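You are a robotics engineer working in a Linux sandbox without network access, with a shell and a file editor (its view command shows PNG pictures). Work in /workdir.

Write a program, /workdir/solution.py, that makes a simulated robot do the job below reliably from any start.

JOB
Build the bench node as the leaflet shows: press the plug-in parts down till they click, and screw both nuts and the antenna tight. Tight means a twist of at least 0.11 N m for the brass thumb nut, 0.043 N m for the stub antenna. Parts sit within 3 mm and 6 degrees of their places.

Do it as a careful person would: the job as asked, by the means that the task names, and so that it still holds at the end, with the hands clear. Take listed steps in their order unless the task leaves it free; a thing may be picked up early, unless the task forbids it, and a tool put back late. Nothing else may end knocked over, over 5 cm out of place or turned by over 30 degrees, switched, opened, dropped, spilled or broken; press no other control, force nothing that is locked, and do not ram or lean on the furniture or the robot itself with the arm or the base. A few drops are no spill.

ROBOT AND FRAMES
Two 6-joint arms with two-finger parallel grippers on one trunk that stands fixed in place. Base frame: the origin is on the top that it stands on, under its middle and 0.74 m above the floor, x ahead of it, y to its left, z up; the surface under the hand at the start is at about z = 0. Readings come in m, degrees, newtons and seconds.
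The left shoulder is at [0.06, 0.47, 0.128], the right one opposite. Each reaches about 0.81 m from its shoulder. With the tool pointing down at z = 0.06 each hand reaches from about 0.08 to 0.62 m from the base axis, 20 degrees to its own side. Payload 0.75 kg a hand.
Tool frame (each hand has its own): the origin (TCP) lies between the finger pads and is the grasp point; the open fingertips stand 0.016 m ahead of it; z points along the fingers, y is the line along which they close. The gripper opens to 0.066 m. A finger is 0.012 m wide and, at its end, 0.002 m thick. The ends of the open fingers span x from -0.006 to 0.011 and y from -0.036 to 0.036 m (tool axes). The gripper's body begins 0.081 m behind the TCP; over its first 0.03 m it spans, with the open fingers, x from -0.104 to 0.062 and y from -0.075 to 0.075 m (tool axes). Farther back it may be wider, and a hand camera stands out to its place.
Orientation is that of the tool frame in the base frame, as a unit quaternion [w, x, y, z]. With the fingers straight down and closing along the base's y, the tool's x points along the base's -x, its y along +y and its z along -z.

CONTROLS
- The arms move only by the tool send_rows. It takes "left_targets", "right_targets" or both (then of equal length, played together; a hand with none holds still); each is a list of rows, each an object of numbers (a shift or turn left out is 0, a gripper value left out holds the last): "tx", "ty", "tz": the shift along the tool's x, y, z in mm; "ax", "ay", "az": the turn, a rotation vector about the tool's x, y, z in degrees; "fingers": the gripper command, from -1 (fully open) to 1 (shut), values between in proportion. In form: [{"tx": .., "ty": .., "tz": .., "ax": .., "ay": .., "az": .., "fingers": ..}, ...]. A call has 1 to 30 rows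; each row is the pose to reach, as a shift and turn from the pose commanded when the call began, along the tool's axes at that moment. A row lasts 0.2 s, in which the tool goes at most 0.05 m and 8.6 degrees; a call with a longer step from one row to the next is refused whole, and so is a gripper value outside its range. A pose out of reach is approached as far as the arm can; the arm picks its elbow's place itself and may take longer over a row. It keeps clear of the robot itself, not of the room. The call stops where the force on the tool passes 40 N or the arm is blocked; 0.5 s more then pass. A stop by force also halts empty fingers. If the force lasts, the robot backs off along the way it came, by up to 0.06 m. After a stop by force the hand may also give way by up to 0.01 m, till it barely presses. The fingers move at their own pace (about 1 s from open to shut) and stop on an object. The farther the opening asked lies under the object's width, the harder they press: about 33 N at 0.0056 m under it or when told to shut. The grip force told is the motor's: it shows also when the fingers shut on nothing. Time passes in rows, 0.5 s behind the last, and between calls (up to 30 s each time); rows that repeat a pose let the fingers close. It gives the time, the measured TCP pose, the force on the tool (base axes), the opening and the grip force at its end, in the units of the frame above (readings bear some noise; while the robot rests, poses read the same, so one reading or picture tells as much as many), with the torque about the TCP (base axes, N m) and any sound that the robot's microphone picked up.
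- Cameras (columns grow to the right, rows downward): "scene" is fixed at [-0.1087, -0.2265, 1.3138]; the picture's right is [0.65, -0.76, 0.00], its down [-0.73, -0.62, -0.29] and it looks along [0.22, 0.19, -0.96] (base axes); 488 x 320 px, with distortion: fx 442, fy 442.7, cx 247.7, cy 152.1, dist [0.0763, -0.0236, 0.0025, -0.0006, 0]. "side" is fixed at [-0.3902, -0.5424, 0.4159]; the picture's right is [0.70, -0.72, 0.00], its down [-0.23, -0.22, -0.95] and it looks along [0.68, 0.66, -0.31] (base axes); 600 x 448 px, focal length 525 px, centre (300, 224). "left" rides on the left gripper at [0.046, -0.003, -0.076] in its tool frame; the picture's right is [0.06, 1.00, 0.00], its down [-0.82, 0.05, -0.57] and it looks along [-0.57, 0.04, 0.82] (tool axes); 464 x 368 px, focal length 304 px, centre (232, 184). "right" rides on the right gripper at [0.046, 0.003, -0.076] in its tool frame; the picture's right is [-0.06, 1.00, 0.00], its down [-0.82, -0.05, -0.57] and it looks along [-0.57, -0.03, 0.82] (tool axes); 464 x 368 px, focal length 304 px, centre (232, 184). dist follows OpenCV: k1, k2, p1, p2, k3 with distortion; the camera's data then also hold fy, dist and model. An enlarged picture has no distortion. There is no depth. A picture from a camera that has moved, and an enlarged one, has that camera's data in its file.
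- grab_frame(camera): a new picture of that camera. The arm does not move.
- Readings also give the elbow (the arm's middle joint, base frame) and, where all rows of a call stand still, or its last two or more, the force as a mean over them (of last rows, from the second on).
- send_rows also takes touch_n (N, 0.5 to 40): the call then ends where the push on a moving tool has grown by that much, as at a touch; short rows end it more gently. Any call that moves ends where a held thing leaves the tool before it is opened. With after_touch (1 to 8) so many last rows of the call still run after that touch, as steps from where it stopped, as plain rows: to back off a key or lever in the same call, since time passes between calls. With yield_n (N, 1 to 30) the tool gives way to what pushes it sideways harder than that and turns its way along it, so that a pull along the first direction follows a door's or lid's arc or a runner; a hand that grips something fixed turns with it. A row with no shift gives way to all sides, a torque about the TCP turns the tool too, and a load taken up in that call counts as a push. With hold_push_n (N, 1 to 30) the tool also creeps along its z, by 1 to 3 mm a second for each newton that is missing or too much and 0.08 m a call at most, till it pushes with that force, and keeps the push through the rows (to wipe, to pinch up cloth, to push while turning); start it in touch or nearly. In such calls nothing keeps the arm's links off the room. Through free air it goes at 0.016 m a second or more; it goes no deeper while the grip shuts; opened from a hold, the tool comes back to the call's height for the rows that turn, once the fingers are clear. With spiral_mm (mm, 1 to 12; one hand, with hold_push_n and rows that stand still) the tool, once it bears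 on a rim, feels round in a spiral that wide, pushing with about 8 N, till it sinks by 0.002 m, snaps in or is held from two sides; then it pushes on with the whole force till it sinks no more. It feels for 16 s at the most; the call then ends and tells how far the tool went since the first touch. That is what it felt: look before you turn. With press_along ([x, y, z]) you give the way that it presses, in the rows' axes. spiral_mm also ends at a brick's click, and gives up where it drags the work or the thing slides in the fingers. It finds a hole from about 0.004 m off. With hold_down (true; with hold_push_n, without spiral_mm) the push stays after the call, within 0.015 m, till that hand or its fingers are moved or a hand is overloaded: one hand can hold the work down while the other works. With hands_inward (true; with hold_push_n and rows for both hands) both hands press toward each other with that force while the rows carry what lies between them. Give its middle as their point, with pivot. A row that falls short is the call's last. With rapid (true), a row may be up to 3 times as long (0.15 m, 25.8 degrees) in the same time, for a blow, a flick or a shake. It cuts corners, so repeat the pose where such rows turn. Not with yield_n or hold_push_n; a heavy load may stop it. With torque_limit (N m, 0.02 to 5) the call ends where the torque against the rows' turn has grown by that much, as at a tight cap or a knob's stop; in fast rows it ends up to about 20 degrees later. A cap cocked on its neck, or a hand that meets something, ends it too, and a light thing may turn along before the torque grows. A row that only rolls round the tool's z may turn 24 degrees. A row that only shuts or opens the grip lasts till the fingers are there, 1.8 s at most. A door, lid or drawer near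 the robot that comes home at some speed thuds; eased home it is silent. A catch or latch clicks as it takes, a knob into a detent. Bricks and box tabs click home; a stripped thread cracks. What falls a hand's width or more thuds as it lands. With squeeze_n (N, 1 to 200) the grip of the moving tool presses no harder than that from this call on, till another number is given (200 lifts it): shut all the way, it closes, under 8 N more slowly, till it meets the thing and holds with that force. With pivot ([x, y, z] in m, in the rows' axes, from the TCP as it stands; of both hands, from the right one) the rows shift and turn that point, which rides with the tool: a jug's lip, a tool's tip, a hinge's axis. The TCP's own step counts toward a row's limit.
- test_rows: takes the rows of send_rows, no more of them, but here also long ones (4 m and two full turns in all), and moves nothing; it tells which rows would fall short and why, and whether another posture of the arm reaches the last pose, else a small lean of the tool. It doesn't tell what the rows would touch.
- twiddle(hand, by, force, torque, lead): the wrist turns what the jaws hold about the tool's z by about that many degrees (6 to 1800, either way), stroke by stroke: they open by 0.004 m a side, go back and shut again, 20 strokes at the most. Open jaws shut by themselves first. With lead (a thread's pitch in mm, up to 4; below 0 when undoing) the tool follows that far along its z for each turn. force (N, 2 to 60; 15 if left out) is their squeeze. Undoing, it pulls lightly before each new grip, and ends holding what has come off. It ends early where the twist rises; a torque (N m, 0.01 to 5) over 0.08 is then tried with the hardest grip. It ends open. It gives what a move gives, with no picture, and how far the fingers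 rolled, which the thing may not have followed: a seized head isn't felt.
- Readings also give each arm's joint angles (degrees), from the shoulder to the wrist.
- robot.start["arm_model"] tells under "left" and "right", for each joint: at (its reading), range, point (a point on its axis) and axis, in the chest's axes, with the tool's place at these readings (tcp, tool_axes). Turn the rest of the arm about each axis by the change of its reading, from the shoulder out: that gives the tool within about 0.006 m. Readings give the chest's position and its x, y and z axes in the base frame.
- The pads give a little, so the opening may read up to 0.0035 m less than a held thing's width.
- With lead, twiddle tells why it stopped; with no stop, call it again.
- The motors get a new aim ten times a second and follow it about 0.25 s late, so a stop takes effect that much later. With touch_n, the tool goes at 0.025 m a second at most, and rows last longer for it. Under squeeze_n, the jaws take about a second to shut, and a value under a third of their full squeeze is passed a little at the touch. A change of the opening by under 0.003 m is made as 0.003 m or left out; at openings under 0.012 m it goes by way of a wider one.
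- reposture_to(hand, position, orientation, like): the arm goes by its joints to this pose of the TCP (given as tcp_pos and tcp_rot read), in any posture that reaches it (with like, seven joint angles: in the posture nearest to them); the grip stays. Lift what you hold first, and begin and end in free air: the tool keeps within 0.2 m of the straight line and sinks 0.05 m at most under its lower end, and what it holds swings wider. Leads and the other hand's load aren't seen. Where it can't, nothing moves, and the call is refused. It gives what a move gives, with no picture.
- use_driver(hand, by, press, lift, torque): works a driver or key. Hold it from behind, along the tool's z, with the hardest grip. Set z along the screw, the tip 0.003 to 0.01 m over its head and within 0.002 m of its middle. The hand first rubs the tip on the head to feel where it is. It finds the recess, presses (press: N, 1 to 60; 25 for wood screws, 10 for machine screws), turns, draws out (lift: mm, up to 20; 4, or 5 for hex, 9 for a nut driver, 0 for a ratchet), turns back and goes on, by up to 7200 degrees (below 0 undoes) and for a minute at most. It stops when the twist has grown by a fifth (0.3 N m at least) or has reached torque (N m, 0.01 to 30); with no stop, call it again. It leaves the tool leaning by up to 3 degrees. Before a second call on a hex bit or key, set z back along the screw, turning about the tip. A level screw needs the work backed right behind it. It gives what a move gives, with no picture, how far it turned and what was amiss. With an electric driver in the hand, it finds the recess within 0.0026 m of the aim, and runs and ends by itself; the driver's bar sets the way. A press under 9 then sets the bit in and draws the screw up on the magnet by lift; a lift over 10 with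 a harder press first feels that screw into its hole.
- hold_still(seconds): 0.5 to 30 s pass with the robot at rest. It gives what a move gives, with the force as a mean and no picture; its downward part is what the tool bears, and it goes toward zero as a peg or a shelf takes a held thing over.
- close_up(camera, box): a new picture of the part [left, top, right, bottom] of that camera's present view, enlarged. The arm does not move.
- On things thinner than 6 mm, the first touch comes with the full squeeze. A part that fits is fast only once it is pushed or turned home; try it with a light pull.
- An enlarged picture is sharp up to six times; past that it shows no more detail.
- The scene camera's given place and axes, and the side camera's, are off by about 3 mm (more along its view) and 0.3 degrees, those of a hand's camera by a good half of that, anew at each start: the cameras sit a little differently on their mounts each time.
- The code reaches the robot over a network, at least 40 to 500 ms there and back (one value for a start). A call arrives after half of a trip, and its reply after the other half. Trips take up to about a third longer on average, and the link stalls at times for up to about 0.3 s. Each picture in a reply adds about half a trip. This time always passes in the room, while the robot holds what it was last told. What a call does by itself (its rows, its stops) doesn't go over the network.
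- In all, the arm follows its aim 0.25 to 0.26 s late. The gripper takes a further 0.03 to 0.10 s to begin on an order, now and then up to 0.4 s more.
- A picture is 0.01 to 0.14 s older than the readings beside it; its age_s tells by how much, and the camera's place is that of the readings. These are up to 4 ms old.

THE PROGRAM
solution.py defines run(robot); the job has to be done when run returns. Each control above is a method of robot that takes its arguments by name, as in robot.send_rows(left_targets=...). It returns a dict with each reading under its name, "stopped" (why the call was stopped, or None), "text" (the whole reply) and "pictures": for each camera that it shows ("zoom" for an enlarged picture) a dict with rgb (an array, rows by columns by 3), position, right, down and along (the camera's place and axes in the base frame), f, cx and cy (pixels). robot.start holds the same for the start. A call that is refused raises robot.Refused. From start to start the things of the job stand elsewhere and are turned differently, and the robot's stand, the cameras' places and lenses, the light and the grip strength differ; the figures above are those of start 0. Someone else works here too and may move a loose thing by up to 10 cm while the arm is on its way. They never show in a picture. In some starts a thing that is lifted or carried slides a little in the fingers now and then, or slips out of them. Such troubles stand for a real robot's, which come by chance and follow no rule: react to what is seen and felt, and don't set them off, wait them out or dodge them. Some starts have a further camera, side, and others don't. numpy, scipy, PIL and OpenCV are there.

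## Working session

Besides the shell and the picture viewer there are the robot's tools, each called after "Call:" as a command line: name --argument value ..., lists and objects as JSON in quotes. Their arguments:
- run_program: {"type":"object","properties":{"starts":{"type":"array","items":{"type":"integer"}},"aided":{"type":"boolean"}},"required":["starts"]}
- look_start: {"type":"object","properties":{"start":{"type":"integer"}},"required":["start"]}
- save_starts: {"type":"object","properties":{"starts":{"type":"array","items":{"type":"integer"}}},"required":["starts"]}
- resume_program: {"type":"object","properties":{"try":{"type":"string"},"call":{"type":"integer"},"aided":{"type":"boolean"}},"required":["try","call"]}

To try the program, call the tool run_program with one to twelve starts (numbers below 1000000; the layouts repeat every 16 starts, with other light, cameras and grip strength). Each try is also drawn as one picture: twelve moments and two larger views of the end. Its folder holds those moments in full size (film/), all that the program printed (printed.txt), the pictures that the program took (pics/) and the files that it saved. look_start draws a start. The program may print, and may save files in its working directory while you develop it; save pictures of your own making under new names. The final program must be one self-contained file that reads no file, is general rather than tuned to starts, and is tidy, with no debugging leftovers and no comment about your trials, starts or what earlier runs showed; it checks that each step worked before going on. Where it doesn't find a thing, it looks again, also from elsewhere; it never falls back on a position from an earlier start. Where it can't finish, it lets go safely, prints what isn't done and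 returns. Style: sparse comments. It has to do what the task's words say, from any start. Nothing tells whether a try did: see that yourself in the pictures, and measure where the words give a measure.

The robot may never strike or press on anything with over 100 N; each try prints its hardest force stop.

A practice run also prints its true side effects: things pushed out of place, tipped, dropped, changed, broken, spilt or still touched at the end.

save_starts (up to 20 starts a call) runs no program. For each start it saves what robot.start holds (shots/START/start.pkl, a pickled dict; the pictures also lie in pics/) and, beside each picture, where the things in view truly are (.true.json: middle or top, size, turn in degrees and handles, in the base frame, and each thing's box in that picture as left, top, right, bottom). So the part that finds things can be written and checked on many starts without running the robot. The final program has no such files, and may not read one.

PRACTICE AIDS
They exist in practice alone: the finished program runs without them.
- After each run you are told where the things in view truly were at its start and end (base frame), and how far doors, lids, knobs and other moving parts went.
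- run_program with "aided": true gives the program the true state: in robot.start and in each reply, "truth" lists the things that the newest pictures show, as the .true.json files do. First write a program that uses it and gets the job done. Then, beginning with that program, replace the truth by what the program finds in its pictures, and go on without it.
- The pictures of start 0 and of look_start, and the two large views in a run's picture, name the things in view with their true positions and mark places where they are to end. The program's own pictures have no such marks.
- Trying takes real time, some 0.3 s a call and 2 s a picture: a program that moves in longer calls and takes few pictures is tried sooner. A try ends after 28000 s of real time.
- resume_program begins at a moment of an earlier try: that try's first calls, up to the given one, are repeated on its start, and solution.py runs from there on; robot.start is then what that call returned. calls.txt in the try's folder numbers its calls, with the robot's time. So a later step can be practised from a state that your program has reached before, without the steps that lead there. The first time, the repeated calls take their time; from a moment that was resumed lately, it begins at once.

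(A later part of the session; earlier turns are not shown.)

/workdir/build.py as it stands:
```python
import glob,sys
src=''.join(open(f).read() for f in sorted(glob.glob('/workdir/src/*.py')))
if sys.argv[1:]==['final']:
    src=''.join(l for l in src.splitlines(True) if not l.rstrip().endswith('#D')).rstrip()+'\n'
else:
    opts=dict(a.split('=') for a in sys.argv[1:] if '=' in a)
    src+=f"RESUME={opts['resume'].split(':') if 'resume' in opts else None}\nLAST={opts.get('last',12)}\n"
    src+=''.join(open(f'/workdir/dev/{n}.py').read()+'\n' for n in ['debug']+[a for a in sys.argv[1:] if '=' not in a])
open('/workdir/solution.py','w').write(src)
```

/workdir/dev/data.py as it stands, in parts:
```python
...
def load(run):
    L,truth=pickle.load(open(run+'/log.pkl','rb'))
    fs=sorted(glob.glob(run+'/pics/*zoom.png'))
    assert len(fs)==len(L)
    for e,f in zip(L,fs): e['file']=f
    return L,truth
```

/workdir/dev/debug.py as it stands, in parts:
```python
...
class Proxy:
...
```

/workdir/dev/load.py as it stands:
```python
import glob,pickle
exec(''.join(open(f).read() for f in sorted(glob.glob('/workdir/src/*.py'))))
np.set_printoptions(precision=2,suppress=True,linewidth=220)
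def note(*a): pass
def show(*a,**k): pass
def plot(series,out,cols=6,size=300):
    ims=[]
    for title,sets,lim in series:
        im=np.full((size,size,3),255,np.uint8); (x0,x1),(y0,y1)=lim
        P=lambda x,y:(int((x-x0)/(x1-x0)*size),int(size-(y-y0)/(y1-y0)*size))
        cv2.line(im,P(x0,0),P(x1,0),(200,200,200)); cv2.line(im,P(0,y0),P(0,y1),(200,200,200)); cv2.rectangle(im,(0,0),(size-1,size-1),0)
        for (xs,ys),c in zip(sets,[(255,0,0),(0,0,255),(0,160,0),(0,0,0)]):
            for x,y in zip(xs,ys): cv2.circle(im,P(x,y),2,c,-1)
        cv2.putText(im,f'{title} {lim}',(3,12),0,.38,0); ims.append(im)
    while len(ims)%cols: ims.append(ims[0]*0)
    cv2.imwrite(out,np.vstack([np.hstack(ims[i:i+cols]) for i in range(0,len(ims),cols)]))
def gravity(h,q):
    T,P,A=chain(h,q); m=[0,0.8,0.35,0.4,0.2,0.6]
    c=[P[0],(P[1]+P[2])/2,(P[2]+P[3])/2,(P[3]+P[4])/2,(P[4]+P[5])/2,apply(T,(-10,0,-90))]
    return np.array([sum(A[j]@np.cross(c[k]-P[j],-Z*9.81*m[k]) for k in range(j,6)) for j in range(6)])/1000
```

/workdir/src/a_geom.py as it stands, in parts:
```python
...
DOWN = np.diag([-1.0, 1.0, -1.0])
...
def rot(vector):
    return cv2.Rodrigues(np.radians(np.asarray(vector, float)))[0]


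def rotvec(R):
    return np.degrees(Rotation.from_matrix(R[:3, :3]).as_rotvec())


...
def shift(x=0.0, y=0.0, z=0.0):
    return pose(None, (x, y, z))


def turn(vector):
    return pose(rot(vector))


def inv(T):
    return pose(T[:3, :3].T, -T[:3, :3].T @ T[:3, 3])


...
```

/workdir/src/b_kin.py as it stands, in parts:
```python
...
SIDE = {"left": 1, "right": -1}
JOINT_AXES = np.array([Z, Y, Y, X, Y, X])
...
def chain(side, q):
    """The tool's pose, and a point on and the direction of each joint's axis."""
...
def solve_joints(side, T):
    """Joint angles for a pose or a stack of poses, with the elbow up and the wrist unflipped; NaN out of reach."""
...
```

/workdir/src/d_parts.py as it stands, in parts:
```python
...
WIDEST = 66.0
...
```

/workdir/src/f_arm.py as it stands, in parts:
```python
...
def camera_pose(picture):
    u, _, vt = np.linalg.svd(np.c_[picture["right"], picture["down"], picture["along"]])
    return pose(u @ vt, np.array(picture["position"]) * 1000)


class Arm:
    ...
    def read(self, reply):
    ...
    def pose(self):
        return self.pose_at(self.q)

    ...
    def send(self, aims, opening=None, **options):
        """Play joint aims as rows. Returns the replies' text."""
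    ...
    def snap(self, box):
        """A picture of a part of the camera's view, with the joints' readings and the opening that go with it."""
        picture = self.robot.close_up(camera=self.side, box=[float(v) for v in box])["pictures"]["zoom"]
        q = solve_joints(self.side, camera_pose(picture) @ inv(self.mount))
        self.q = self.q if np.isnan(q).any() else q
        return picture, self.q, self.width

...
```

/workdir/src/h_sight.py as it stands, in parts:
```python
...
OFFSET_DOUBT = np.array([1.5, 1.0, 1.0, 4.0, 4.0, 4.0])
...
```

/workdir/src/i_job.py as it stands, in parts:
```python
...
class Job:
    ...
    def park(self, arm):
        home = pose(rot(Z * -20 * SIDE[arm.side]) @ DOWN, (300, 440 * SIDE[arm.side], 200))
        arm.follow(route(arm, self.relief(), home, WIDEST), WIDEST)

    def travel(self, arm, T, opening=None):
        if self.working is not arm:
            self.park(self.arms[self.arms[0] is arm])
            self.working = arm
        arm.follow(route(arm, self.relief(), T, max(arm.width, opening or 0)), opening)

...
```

```bash
cd /workdir && cat > /tmp/a.py <<'EOF'
exec(open('/workdir/dev/load.py').read())
from scipy.optimize import least_squares
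S=[]
for st in (1,5):
  D,B=pickle.load(open(f'/workdir/runs/012_start{st}/data.pkl','rb'))
  for side in('right','left'):
    E=[e for e in D if e['side']==side and e['tag'] in('small','start')]
    lag=np.array([e['aims'][-1]-e['q2'] for e in E[1:]]); dem=np.array([e['aims'][-1]-p['q2'] for p,e in zip(E,E[1:])]); n=np.array([len(e['aims']) for e in E[1:]])
    mid=(np.percentile(lag,96,axis=0)+np.percentile(lag,4,axis=0))/2
    for j in range(6):
        S.append((f'{st}{side[0]} j{j+1}',[(dem[n==k,j]-mid[j],lag[n==k,j]-mid[j]) for k in(1,2,5)],((-2,2),(-1,1)) if j in(1,2) else ((-2,2),(-.5,.5))))
    print(st,side,'g',gravity(side,E[0]['q']),'mid',mid,'half',np.percentile(lag,96,axis=0)-mid)
    M=[e for e in D if e['side']==side and e['tag']=='small']
    dm=np.mean([np.r_[(inv(chain(side,e['q2'])[0])@chain(side,e['q'])[0])[:3,3],rotvec(inv(chain(side,e['q2'])[0])@chain(side,e['q'])[0])] for e in M],0)
    G=[e for e in D if e['side']==side and e['tag']=='big']
    for e in G: e['qq']=solve_joints(side,chain(side,e['q2'])[0]@pose(rot(dm[3:]),dm[:3])); e['g']=gravity(side,e['qq'])
    def res(x,raw=False):
        out=[]
        for e in G:
            aim=solve_joints(side,pose(rot(x[3:6]),x[:3])@chain(side,e['aims'][1])[0]); d=e['aims'][1]-e['aims'][0]; s=np.sign(d)
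            out.append((aim-e['qq']-s*(x[6:12]+x[12:18]*np.abs(e['g']))-x[18:24]*e['g'])*(np.abs(d)>2))
        return np.array(out) if raw else np.r_[np.ravel(out)/.06,x/np.r_[[10]*3,[1]*3,[.5]*6,[.3]*12]]
    x=least_squares(res,np.zeros(24),loss='soft_l1').x
    print('   E',x[:6],'a',x[6:12],'b',x[12:18],'c',x[18:],'res',res(x,True).std(0))
plot(S,'/tmp/m.png')
EOF
python3 /tmp/a.py
```

```text
1 right g [ 0.    8.79  3.64 -0.21 -0.03 -0.  ] mid [-0.18 -1.34  0.61  0.85 -0.43 -0.19] half [0.23 1.23 0.61 0.34 0.5  0.35]
   E [ 2.81 -1.12 -4.32 -0.35 -0.68  0.13] a [ 0.13 -0.09 -2.51  0.33  0.16  0.2 ] b [ 0.    0.19  0.78 -0.57 -0.06 -0.03] c [ 0.   -0.07 -0.1   0.03 -0.43  0.23] res [0.12 0.37 0.6  0.29 0.36 0.4 ]
1 left g [ 0.    7.58  3.45  0.15 -0.19  0.  ] mid [-0.01 -0.21 -0.1  -0.01  0.08 -0.  ] half [0.25 1.11 0.62 0.24 0.37 0.35]
   E [ 1.01 -2.22  5.43 -0.98 -0.48 -0.07] a [0.2  0.93 0.3  0.21 0.2  0.23] b [ 0.    0.03  0.08 -0.2   0.04 -0.02] c [ 0.   -0.14 -0.05 -0.27  0.01 -0.08] res [0.11 0.22 0.33 0.12 0.19 0.21]
5 right g [ 0.    8.83  3.8  -0.22  0.12 -0.  ] mid [-0.16 -1.23  0.06  0.61 -0.06 -0.12] half [0.17 0.99 0.51 0.26 0.53 0.31]
   E [ 2.26  2.29  0.4   0.31 -0.42  0.08] a [ 0.12  0.49 -1.19  0.04  0.1   0.14] b [-0.    0.1   0.44  0.15  0.24  0.01] c [-0.   -0.14 -0.14 -0.98 -0.14 -0.07] res [0.09 0.17 0.27 0.4  0.24 0.41]
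5 left g [ 0.    6.83  3.34  0.12 -0.21  0.  ] mid [ 0.11 -0.78 -0.19 -0.82  0.06  0.41] half [0.27 1.   0.55 0.27 0.32 0.31]
   E [ 3.21  0.58 -3.31  0.36 -0.81 -0.02] a [0.18 0.33 0.73 0.2  0.31 0.22] b [-0.    0.12 -0.06 -0.23  0.1   0.01] c [-0.   -0.13 -0.1  -0.33  0.27  0.02] res [0.12 0.14 0.21 0.2  0.15 0.26]
```

View /tmp/m.png

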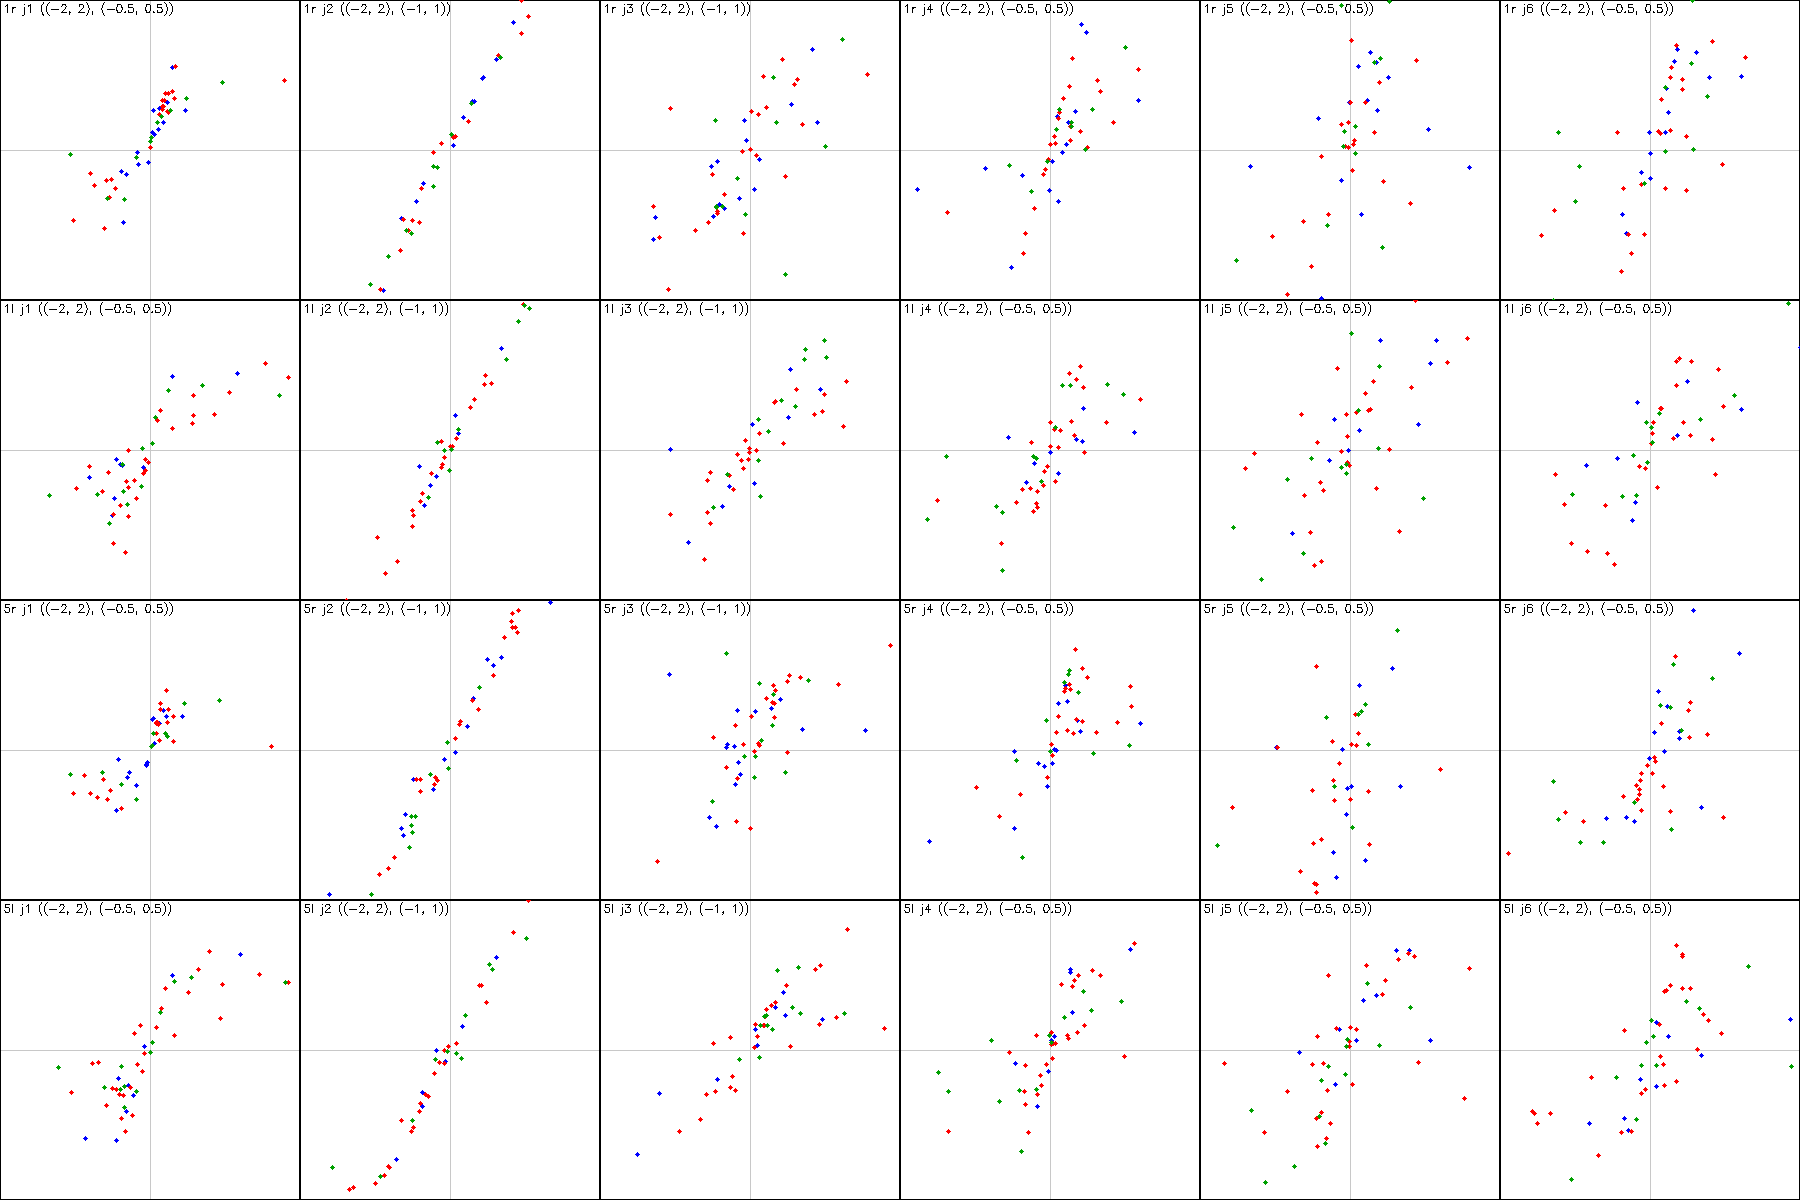

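```bash
cd /workdir && cat > dev/x5.py <<'EOF'
def run(robot):
    job=Job(Proxy(robot)); rng=np.random.default_rng(1); D=[]
    for a in job.arms: job.park(a)
    def rec(arm,tag,aims):
        e=dict(side=arm.side,tag=tag,aims=np.array(aims),q=arm.q.copy(),t=arm.reply['time'],force=arm.force.copy(),told=arm.told,j=arm.reply[arm.side+'_joint angles'])
        e['cam']=camera_pose(arm.snap((0,0,78,62))[0]); D.append(e); pickle.dump(D,open('data.pkl','wb'))
    try:
        arm=job.arms[int(robot.start['right_tcp_pos'][0]<0.3)]
        job.travel(arm,pose(rot(Z*-40*SIDE[arm.side])@DOWN,(250,80*SIDE[arm.side],130)),WIDEST)
        home=solve_joints(arm.side,arm.sent); aim=home.copy(); rec(arm,'start',[aim]); band=np.array([.25,1.1,.55,.25,.35,.3])
        for d in [1]*16+[-1]*32+[1]*28:
            aim=aim+d*band/7; arm.send([aim]*2); rec(arm,'ramp',[aim])
        for n in range(30):
            new=home+rng.uniform(-2.5,2.5,6)*band; u=np.arange(1,9)/8
            aims=[aim+(new-aim)*(1-(1-s)**2) for s in u]; aim=new; arm.send(aims); rec(arm,'smooth',aims)
        for tag,wave in(('dither2',[1.4*(-1)**k*(1-k/16) for k in range(16)]+[0]),('dither4',[1.25*(-1)**(k//2)*(1-k/30) for k in range(20)]+[0])):
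          for n in range(20):
            aim=home+rng.uniform(-1.5,1.5,6)*band; aims=[aim+w*band for w in wave]; arm.send(aims); rec(arm,tag,aims)
    except Exception: note(traceback.format_exc())
EOF
python3 build.py x5
```

```text
(no output)
```

Call:
run_program --starts '[1,5]'

```text
start 1: the program ran to its end; ended at 387 s after 297 calls; force stops 0; side effects: none; picture: runs/013_start1/film.png
truly, at the start (base frame, m): node chassis middle [0.254, -0.097, 0.021], turned 99.0 degrees; computer board middle [0.237, 0.062, 0.031], turned -70.0 degrees; controller board middle [0.11, 0.099, 0.008], turned -74.0 degrees; nylon spacer middle [0.332, 0.217, 0.01], turned -58.0 degrees; nylon spacer middle [0.131, -0.164, 0.01], turned 33.0 degrees; chip cooler middle [0.121, -0.05, 0.008], turned 50.0 degrees; brass thumb nut middle [0.265, -0.236, 0.008], turned 30.0 degrees; brass thumb nut middle [0.174, -0.201, 0.008], turned 111.0 degrees; four-pole plug middle [0.129, -0.12, 0.006], turned -163.0 degrees; three-pole plug middle [0.465, -0.243, 0.006], turned 24.0 degrees; radio module middle [0.169, -0.404, 0.01], turned 99.0 degrees; clip-in fan middle [0.414, 0.038, 0.01], turned -1.0 degrees; stub antenna middle [0.359, -0.26, 0.033], turned 96.0 degrees; board rest middle [0.235, 0.067, 0.011], turned -70.0 degrees; board rest middle [0.335, 0.08, 0.011], turned -90.0 degrees; peg block middle [0.351, -0.182, 0.008], turned -84.0 degrees
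truly, at the end (base frame, m): node chassis middle [0.254, -0.097, 0.021], turned 99.0 degrees; computer board middle [0.237, 0.062, 0.031], turned -70.0 degrees; controller board middle [0.11, 0.099, 0.008], turned -74.0 degrees; nylon spacer middle [0.332, 0.217, 0.01], turned -58.0 degrees; nylon spacer middle [0.131, -0.164, 0.01], turned 33.0 degrees; chip cooler middle [0.121, -0.05, 0.008], turned 50.0 degrees; brass thumb nut middle [0.265, -0.236, 0.008], turned 30.0 degrees; brass thumb nut middle [0.174, -0.201, 0.008], turned 111.0 degrees; four-pole plug middle [0.129, -0.12, 0.006], turned -163.0 degrees; three-pole plug middle [0.465, -0.243, 0.006], turned 24.0 degrees; radio module middle [0.169, -0.404, 0.01], turned 99.0 degrees; clip-in fan middle [0.414, 0.038, 0.01], turned -1.0 degrees; stub antenna middle [0.359, -0.26, 0.033], turned 96.0 degrees; peg block middle [0.351, -0.182, 0.008], turned -84.0 degrees; knurled nut middle [0.235, 0.444, 0.019], turned 90.0 degrees; knurled nut middle [0.235, 0.396, 0.019], turned 90.0 degrees

start 5: the program ran to its end; ended at 356 s after 297 calls; force stops 0; side effects: none; picture: runs/013_start5/film.png
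truly, at the start (base frame, m): node chassis middle [0.221, -0.033, 0.021], turned -95.0 degrees; computer board middle [0.246, 0.118, 0.031], turned -92.0 degrees; controller board middle [0.395, 0.267, 0.008], turned -143.0 degrees; nylon spacer middle [0.169, -0.284, 0.01], turned -69.0 degrees; nylon spacer middle [0.155, -0.186, 0.01], turned 134.0 degrees; chip cooler middle [0.285, 0.307, 0.008], turned -8.0 degrees; brass thumb nut middle [0.24, -0.216, 0.008], turned 167.0 degrees; brass thumb nut middle [0.364, -0.213, 0.008], turned -118.0 degrees; four-pole plug middle [0.103, -0.062, 0.006], turned -56.0 degrees; three-pole plug middle [0.415, -0.004, 0.006], turned -157.0 degrees; radio module middle [0.121, -0.149, 0.01], turned 87.0 degrees; clip-in fan middle [0.105, 0.022, 0.01], turned -176.0 degrees; stub antenna middle [0.354, -0.152, 0.033], turned 98.0 degrees; locking bar middle [0.315, 0.43, 0.006], turned -90.0 degrees; purple fuse carrier middle [0.331, 0.57, 0.013], turned -99.0 degrees; knurled nut middle [0.235, 0.446, 0.019], turned 90.0 degrees
truly, at the end (base frame, m): node chassis middle [0.221, -0.033, 0.021], turned -95.0 degrees; computer board middle [0.246, 0.118, 0.031], turned -92.0 degrees; controller board middle [0.395, 0.267, 0.008], turned -143.0 degrees; nylon spacer middle [0.169, -0.284, 0.01], turned -69.0 degrees; nylon spacer middle [0.155, -0.186, 0.01], turned 134.0 degrees; chip cooler middle [0.285, 0.307, 0.008], turned -8.0 degrees; brass thumb nut middle [0.24, -0.216, 0.008], turned 167.0 degrees; brass thumb nut middle [0.364, -0.213, 0.008], turned -118.0 degrees; four-pole plug middle [0.103, -0.062, 0.006], turned -56.0 degrees; three-pole plug middle [0.415, -0.004, 0.006], turned -157.0 degrees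; radio module middle [0.121, -0.149, 0.01], turned 87.0 degrees; clip-in fan middle [0.105, 0.022, 0.01], turned -176.0 degrees; stub antenna middle [0.354, -0.152, 0.033], turned 98.0 degrees; board rest middle [0.246, 0.124, 0.011], turned -92.0 degrees; board rest middle [0.335, 0.13, 0.011], turned -90.0 degrees; scrap tray middle [0.27, -0.465, 0.014], turned -90.0 degrees
```

```bash
cd /workdir && cat > /tmp/a.py <<'EOF'
exec(open('/workdir/dev/load.py').read())
S=[]
for st in (1,5):
    D=pickle.load(open(f'/workdir/runs/013_start{st}/data.pkl','rb')); side=D[0]['side']
    M=[inv(e['told'])@e['cam'] for e in D]; dm=np.array([np.r_[(inv(M[0])@m)[:3,3],rotvec(inv(M[0])@m)] for m in M]); mount=M[0]@pose(rot(dm.mean(0)[3:]),dm.mean(0)[:3])
    print(st,side,D[0]['q'],'mount noise',dm.std(0))
    for e in D: e['qq']=solve_joints(side,e['cam']@inv(mount)); e['lag']=e['aims'][-1]-e['qq']
    R=[e for e in D if e['tag']=='ramp']; mid=np.mean([e['lag'] for e in D if e['tag'].startswith('dither')],0)
    band=np.array([.25,1.1,.55,.25,.35,.3])
    for j in range(6):
        S.append((f'{st} j{j+1} ramp q(aim)',[([e['aims'][-1][j]-D[0]['aims'][-1][j] for e in P],[e['qq'][j]+mid[j]-D[0]['aims'][-1][j] for e in P]) for P in(R[:16],R[16:48],R[48:])],((round(-2.5*band[j],1),round(2.5*band[j],1)),)*2))
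    for j in range(6):
        sets=[]
        for tag in('smooth','dither2','dither4'):
            I=[i for i,e in enumerate(D) if e['tag']==tag]; sets.append(([D[i]['aims'][-1][j]-D[i-1]['qq'][j]-mid[j] for i in I],[D[i]['lag'][j]-mid[j] for i in I]))
        S.append((f'{st} j{j+1} lag',sets,((round(-4*band[j],1),round(4*band[j],1)),(round(-1.5*band[j],1),round(1.5*band[j],1)))))
    for tag in('dither2','dither4'):
        P=[e for e in D if e['tag']==tag]; c=np.array([np.r_[(chain(side,e['aims'][-1])[0]-chain(side,e['qq'])[0])[:3,3]] for e in P]); print(tag,np.std([e['lag'] for e in P],0),'cart',c.mean(0),c.std(0))
plot(S,'/tmp/m.png')
EOF
python3 /tmp/a.py
```

```text
1 right [64.25 16.4  87.01 -0.92 76.98 24.58] mount noise [0.17 0.18 0.16 0.05 0.05 0.04]
dither2 [0.07 0.47 0.12 0.08 0.11 0.11] cart [-0.47  1.43  5.84] [0.54 0.45 3.58]
dither4 [0.05 0.1  0.12 0.08 0.09 0.1 ] cart [-1.21  1.44  6.37] [0.39 0.63 1.01]
5 left [-63.9   16.41  87.3    0.34  76.94 -24.35] mount noise [0.17 0.16 0.18 0.04 0.05 0.04]
dither2 [0.04 0.41 0.18 0.07 0.16 0.12] cart [-1.06 -1.05  7.74] [0.4  0.61 3.02]
dither4 [0.07 0.08 0.11 0.06 0.1  0.13] cart [-1.07 -0.7   8.15] [0.39 0.55 0.82]
```

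View /tmp/m.png

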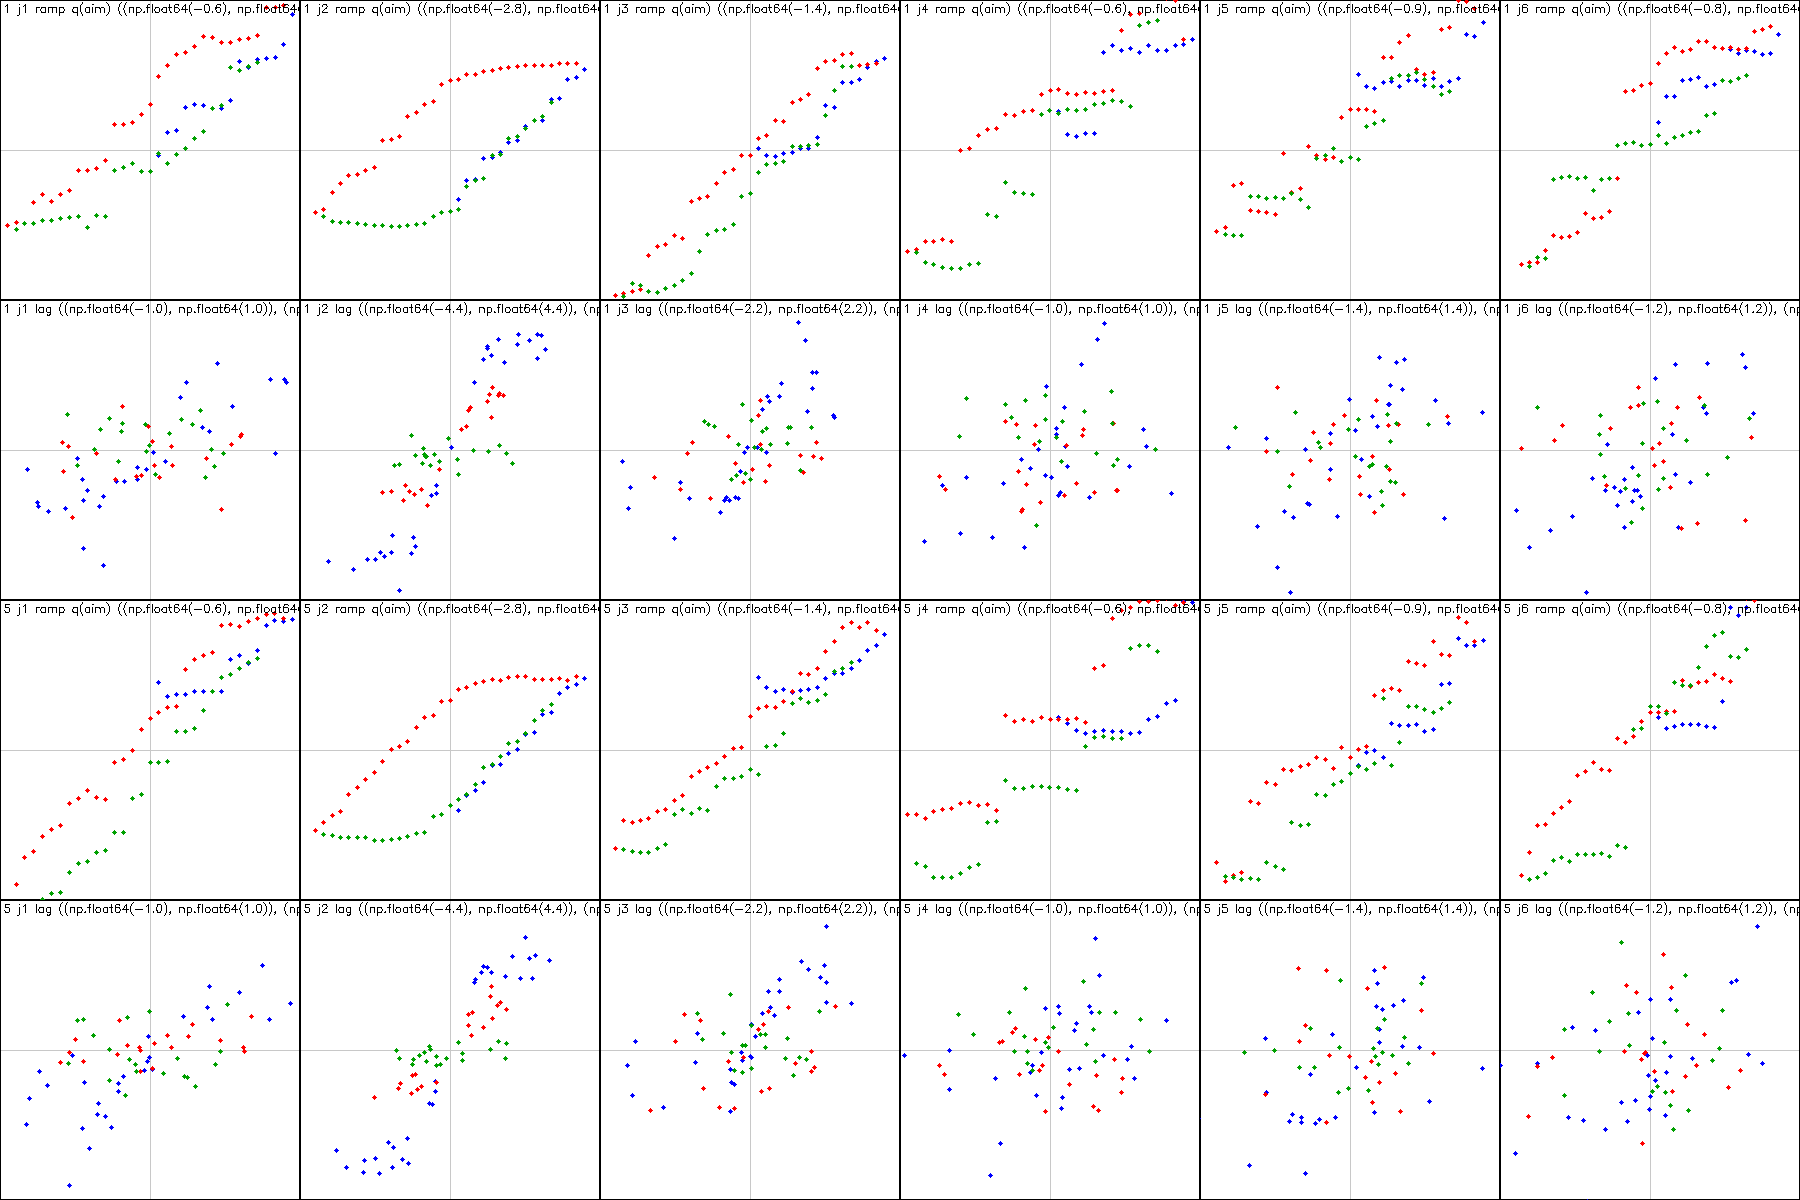

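```bash
cd /workdir && cat > /tmp/a.py <<'EOF'
exec(open('/workdir/dev/load.py').read())
np.set_printoptions(precision=3)
for st in (1,5):
    D=pickle.load(open(f'/workdir/runs/013_start{st}/data.pkl','rb')); side=D[0]['side']
    M=[inv(e['told'])@e['cam'] for e in D]; dm=np.array([np.r_[(inv(M[0])@m)[:3,3],rotvec(inv(M[0])@m)] for m in M]); mount=M[0]@pose(rot(dm.mean(0)[3:]),dm.mean(0)[:3])
    qq=np.array([solve_joints(side,e['cam']@inv(mount)) for e in D]); q=np.array([e['q'] for e in D]); j=np.array([np.delete(e['j'],2)*np.where(JOINT_AXES[:,1],1,-SIDE[side]) for e in D])
    print(st,'j-qq',(j-qq).mean(0),(j-qq).std(0),'\n  q-qq',(q-qq).std(0),'j-q',(j-q).std(0))
    c=np.array([np.r_[(chain(side,a)[0]-chain(side,b)[0])[:3,3],rotvec(chain(side,a)[0]@inv(chain(side,b)[0]))] for a,b in zip(j,qq)]); print('  cart j-qq',c.mean(0),c.std(0))
    # series of mount noise: white or slow?
    d=dm-dm.mean(0); print('  autocorr',[(d[k:]*d[:-k]).mean(0).round(4)[:3] for k in(1,5)], d.var(0)[:3]); print(d[1:9,:3].T)
for st in (1,5):
  s=pickle.load(open(f'/workdir/shots/{st}/start.pkl','rb'))
  D,B=pickle.load(open(f'/workdir/runs/012_start{st}/data.pkl','rb'))
  for side in('right','left'):
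    M=[e for e in D if e['side']==side and e['tag'] in('small','big')]
    for tag in('small','big'):
        dm=np.array([np.r_[(inv(chain(side,e['q2'])[0])@chain(side,e['q'])[0])[:3,3],rotvec(inv(chain(side,e['q2'])[0])@chain(side,e['q'])[0])] for e in M if e['tag']==tag]); print(st,side,tag,dm.mean(0),dm.std(0))
EOF
python3 /tmp/a.py
```

```text
1 j-qq [-0.001  0.009 -0.019  0.019  0.055 -0.048] [0.034 0.036 0.045 0.033 0.042 0.032] 
  q-qq [0.027 0.044 0.067 0.044 0.07  0.059] j-q [0.037 0.045 0.062 0.051 0.073 0.065]
  cart j-qq [-0.094 -0.066  0.032 -0.033  0.036  0.042] [0.269 0.216 0.28  0.051 0.041 0.043]
  autocorr [array([0.003, 0.003, 0.006]), array([ 0.   , -0.001,  0.001])] [0.027 0.032 0.026]
[[-0.036  0.242  0.162 -0.185 -0.104  0.049  0.126  0.156]
 [ 0.116  0.084  0.035 -0.332 -0.283 -0.101 -0.136  0.022]
 [ 0.039  0.029 -0.004 -0.081 -0.049  0.026  0.098  0.364]]
5 j-qq [-0.001  0.017 -0.025 -0.016  0.057  0.051] [0.03  0.038 0.046 0.032 0.035 0.03 ] 
  q-qq [0.03  0.046 0.065 0.051 0.062 0.058] j-q [0.036 0.045 0.061 0.057 0.065 0.063]
  cart j-qq [-0.09   0.047 -0.003  0.037  0.036 -0.047] [0.241 0.222 0.303 0.048 0.035 0.041]
  autocorr [array([0.   , 0.005, 0.005]), array([ 0.004, -0.005,  0.008])] [0.027 0.026 0.032]
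[[-0.113 -0.072  0.15   0.083 -0.021 -0.023  0.035  0.035]
 [ 0.02   0.123  0.03   0.319 -0.109 -0.165  0.117  0.228]
 [ 0.344 -0.151 -0.075  0.245 -0.151 -0.068 -0.202 -0.143]]
1 right small [-0.021  0.416 -0.092 -0.032  0.024 -0.05 ] [0.168 0.153 0.306 0.062 0.053 0.052]
1 right big [ 0.399  1.045 -0.178 -0.013  0.035 -0.057] [0.28  0.515 0.199 0.07  0.055 0.067]
1 left small [-0.47   0.122  0.121  0.056  0.032  0.039] [0.198 0.233 0.249 0.084 0.058 0.064]
1 left big [-0.771  0.089 -0.095  0.043  0.022  0.057] [0.497 0.316 0.223 0.067 0.073 0.097]
5 right small [-0.7    0.996 -0.194  0.031 -0.003 -0.047] [0.239 0.209 0.267 0.05  0.064 0.057]
5 right big [-0.088  1.18  -0.578  0.038 -0.02  -0.032] [0.471 0.576 0.296 0.071 0.047 0.059]
5 left small [-0.397 -0.298 -0.194 -0.003  0.041 -0.002] [0.174 0.164 0.204 0.047 0.047 0.044]
5 left big [-0.636 -0.663 -0.596  0.011  0.055  0.003] [0.491 0.597 0.352 0.055 0.041 0.056]
```

```bash
cd /workdir && cat > /tmp/a.py <<'EOF'
exec(open('/workdir/dev/load.py').read())
from scipy.optimize import least_squares
for st in (1,5):
  D,B=pickle.load(open(f'/workdir/runs/012_start{st}/data.pkl','rb'))
  for side in('right','left'):
    E=[e for e in D if e['side']==side and e['tag'] in('big','start') and e['support']>.55]
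    for e in E: e['qq']=e['q']; e['g']=gravity(side,e['qq'])
    print(st,side,len(E),'eye-mount',(inv(E[0]['mount'])@E[0]['eye'])[:3,3])
    groups={'off':(6,OFFSET_DOUBT),'board':(3,[99]*3),'R':(3,[.5]*3),'T':(3,[2]*3),'flex':(6,[1]*6),'bz':(3,[3,.5,.5])}
    for use in(['off','board'],['off','board','bz'],['off','board','R'],['off','board','R','T'],['off','board','R','bz'],['off','board','R','flex'],['off','board','R','T','flex','bz']):
        idx=np.cumsum([0]+[groups[u][0] for u in use]); sig=np.concatenate([groups[u][1] for u in use])
        def res(x,raw=False):
            P={k:np.zeros(v[0]) for k,v in groups.items()}; P.update({u:x[idx[i]:idx[i+1]] for i,u in enumerate(use)})
            Bt=shift(*P['board'][:2],P['bz'][0])@B@turn([*P['bz'][1:],P['board'][2]]); out=[]
            for e in E:
                T=chain(side,e['qq']+P['off']+P['flex']*e['g'])[0]@shift(z=15)@pose(rot(P['R']),P['T'])@shift(z=-15)@e['eye']@e['seen']
                out.append(np.r_[T[:3,3]-Bt[:3,3],rotvec(T@inv(Bt))])
            out=np.array(out)
            return out if raw else np.r_[(out/[.3,.3,.4,.25,.25,.07]).ravel(),x/sig]
        x=least_squares(res,np.zeros(idx[-1]),loss='soft_l1').x
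        print('  ',res(x,True).std(0),'|',' '.join(f'{u}{x[idx[i]:idx[i+1]]}' for i,u in enumerate(use) if u not in('board','off')))
EOF
python3 /tmp/a.py
```

```text
1 right 25 eye-mount [ 0.69  1.54 -1.05]
   [0.48 0.31 0.33 0.22 0.24 0.08] | 
   [0.34 0.25 0.31 0.21 0.22 0.07] | bz[-5.66  0.15 -0.55]
   [0.43 0.28 0.32 0.24 0.28 0.08] | R[-0.2  -0.    0.02]
   [0.38 0.27 0.31 0.25 0.28 0.08] | R[-0.08  0.02  0.02] T[-0.17  0.4   0.66]
   [0.33 0.24 0.31 0.21 0.22 0.07] | R[ 0.01 -0.04  0.01] bz[-6.18  0.13 -0.61]
   [0.35 0.31 0.32 0.23 0.29 0.08] | R[-0.18 -0.03  0.02] flex[ 0.    0.01  0.02 -0.37 -0.17 -0.44]
   [0.27 0.23 0.33 0.21 0.21 0.08] | R[ 0.06 -0.04  0.01] T[-0.12  0.13  0.57] flex[-0.    0.02  0.05 -0.11 -0.11 -0.63] bz[-2.25  0.43 -0.35]
1 left 25 eye-mount [-0.95 -1.75  0.95]
   [0.28 0.34 0.26 0.37 0.21 0.1 ] | 
   [0.28 0.34 0.26 0.36 0.21 0.1 ] | bz[0.47 0.04 0.06]
   [0.28 0.34 0.26 0.38 0.2  0.1 ] | R[-0.02  0.02 -0.01]
   [0.23 0.32 0.25 0.34 0.22 0.1 ] | R[ 0.03  0.05 -0.02] T[-0.35 -0.11  0.99]
   [0.28 0.34 0.26 0.36 0.22 0.1 ] | R[ 0.02  0.02 -0.02] bz[0.53 0.04 0.06]
   [0.23 0.32 0.22 0.37 0.21 0.1 ] | R[-0.01 -0.02 -0.01] flex[-0.    0.01  0.09 -0.1  -0.28 -1.23]
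   [0.22 0.33 0.22 0.31 0.21 0.1 ] | R[ 0.04  0.03 -0.02] T[-0.39 -0.05  1.4 ] flex[-0.    0.02  0.07  0.19 -0.06 -0.75] bz[ 1.13  0.16 -0.18]
5 right 25 eye-mount [-1.46  1.5  -0.47]
   [0.34 0.4  0.42 0.19 0.24 0.09] | 
   [0.28 0.39 0.41 0.18 0.23 0.09] | bz[-0.33  0.33 -0.1 ]
   [0.25 0.39 0.46 0.21 0.26 0.07] | R[-0.15  0.15 -0.04]
   [0.27 0.38 0.45 0.2  0.26 0.07] | R[-0.12  0.17 -0.04] T[-0.12  0.14 -0.18]
   [0.22 0.37 0.47 0.17 0.23 0.08] | R[-0.01  0.14 -0.04] bz[-0.2   0.32 -0.03]
   [0.24 0.4  0.44 0.2  0.27 0.07] | R[-0.15  0.15 -0.04] flex[-0.   -0.02 -0.03 -0.06  0.07 -0.34]
   [0.24 0.37 0.44 0.16 0.24 0.07] | R[ 0.04  0.15 -0.04] T[-0.04  0.27 -0.01] flex[ 0.   -0.02 -0.   -0.07  0.07 -0.32] bz[-0.79  0.3  -0.06]
5 left 25 eye-mount [ 1.16 -0.85 -0.27]
   [0.31 0.19 0.26 0.28 0.28 0.09] | 
   [0.32 0.18 0.25 0.26 0.28 0.08] | bz[ 1.41  0.13 -0.04]
   [0.27 0.16 0.25 0.28 0.25 0.07] | R[-0.11 -0.12 -0.01]
   [0.2  0.16 0.24 0.24 0.26 0.07] | R[-0.12 -0.16 -0.01] T[-0.02 -0.04  0.62]
   [0.28 0.16 0.25 0.26 0.25 0.07] | R[-0.1  -0.12 -0.01] bz[0.88 0.11 0.03]
   [0.23 0.17 0.22 0.28 0.23 0.07] | R[-0.12 -0.13 -0.01] flex[ 0.    0.01  0.04  0.02 -0.19 -0.06]
   [0.21 0.14 0.25 0.22 0.24 0.07] | R[-0.13 -0.18 -0.01] T[ 0.07 -0.01  0.57] flex[ 0.    0.02  0.03  0.05 -0.06 -0.31] bz[ 1.2   0.24 -0.02]
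```

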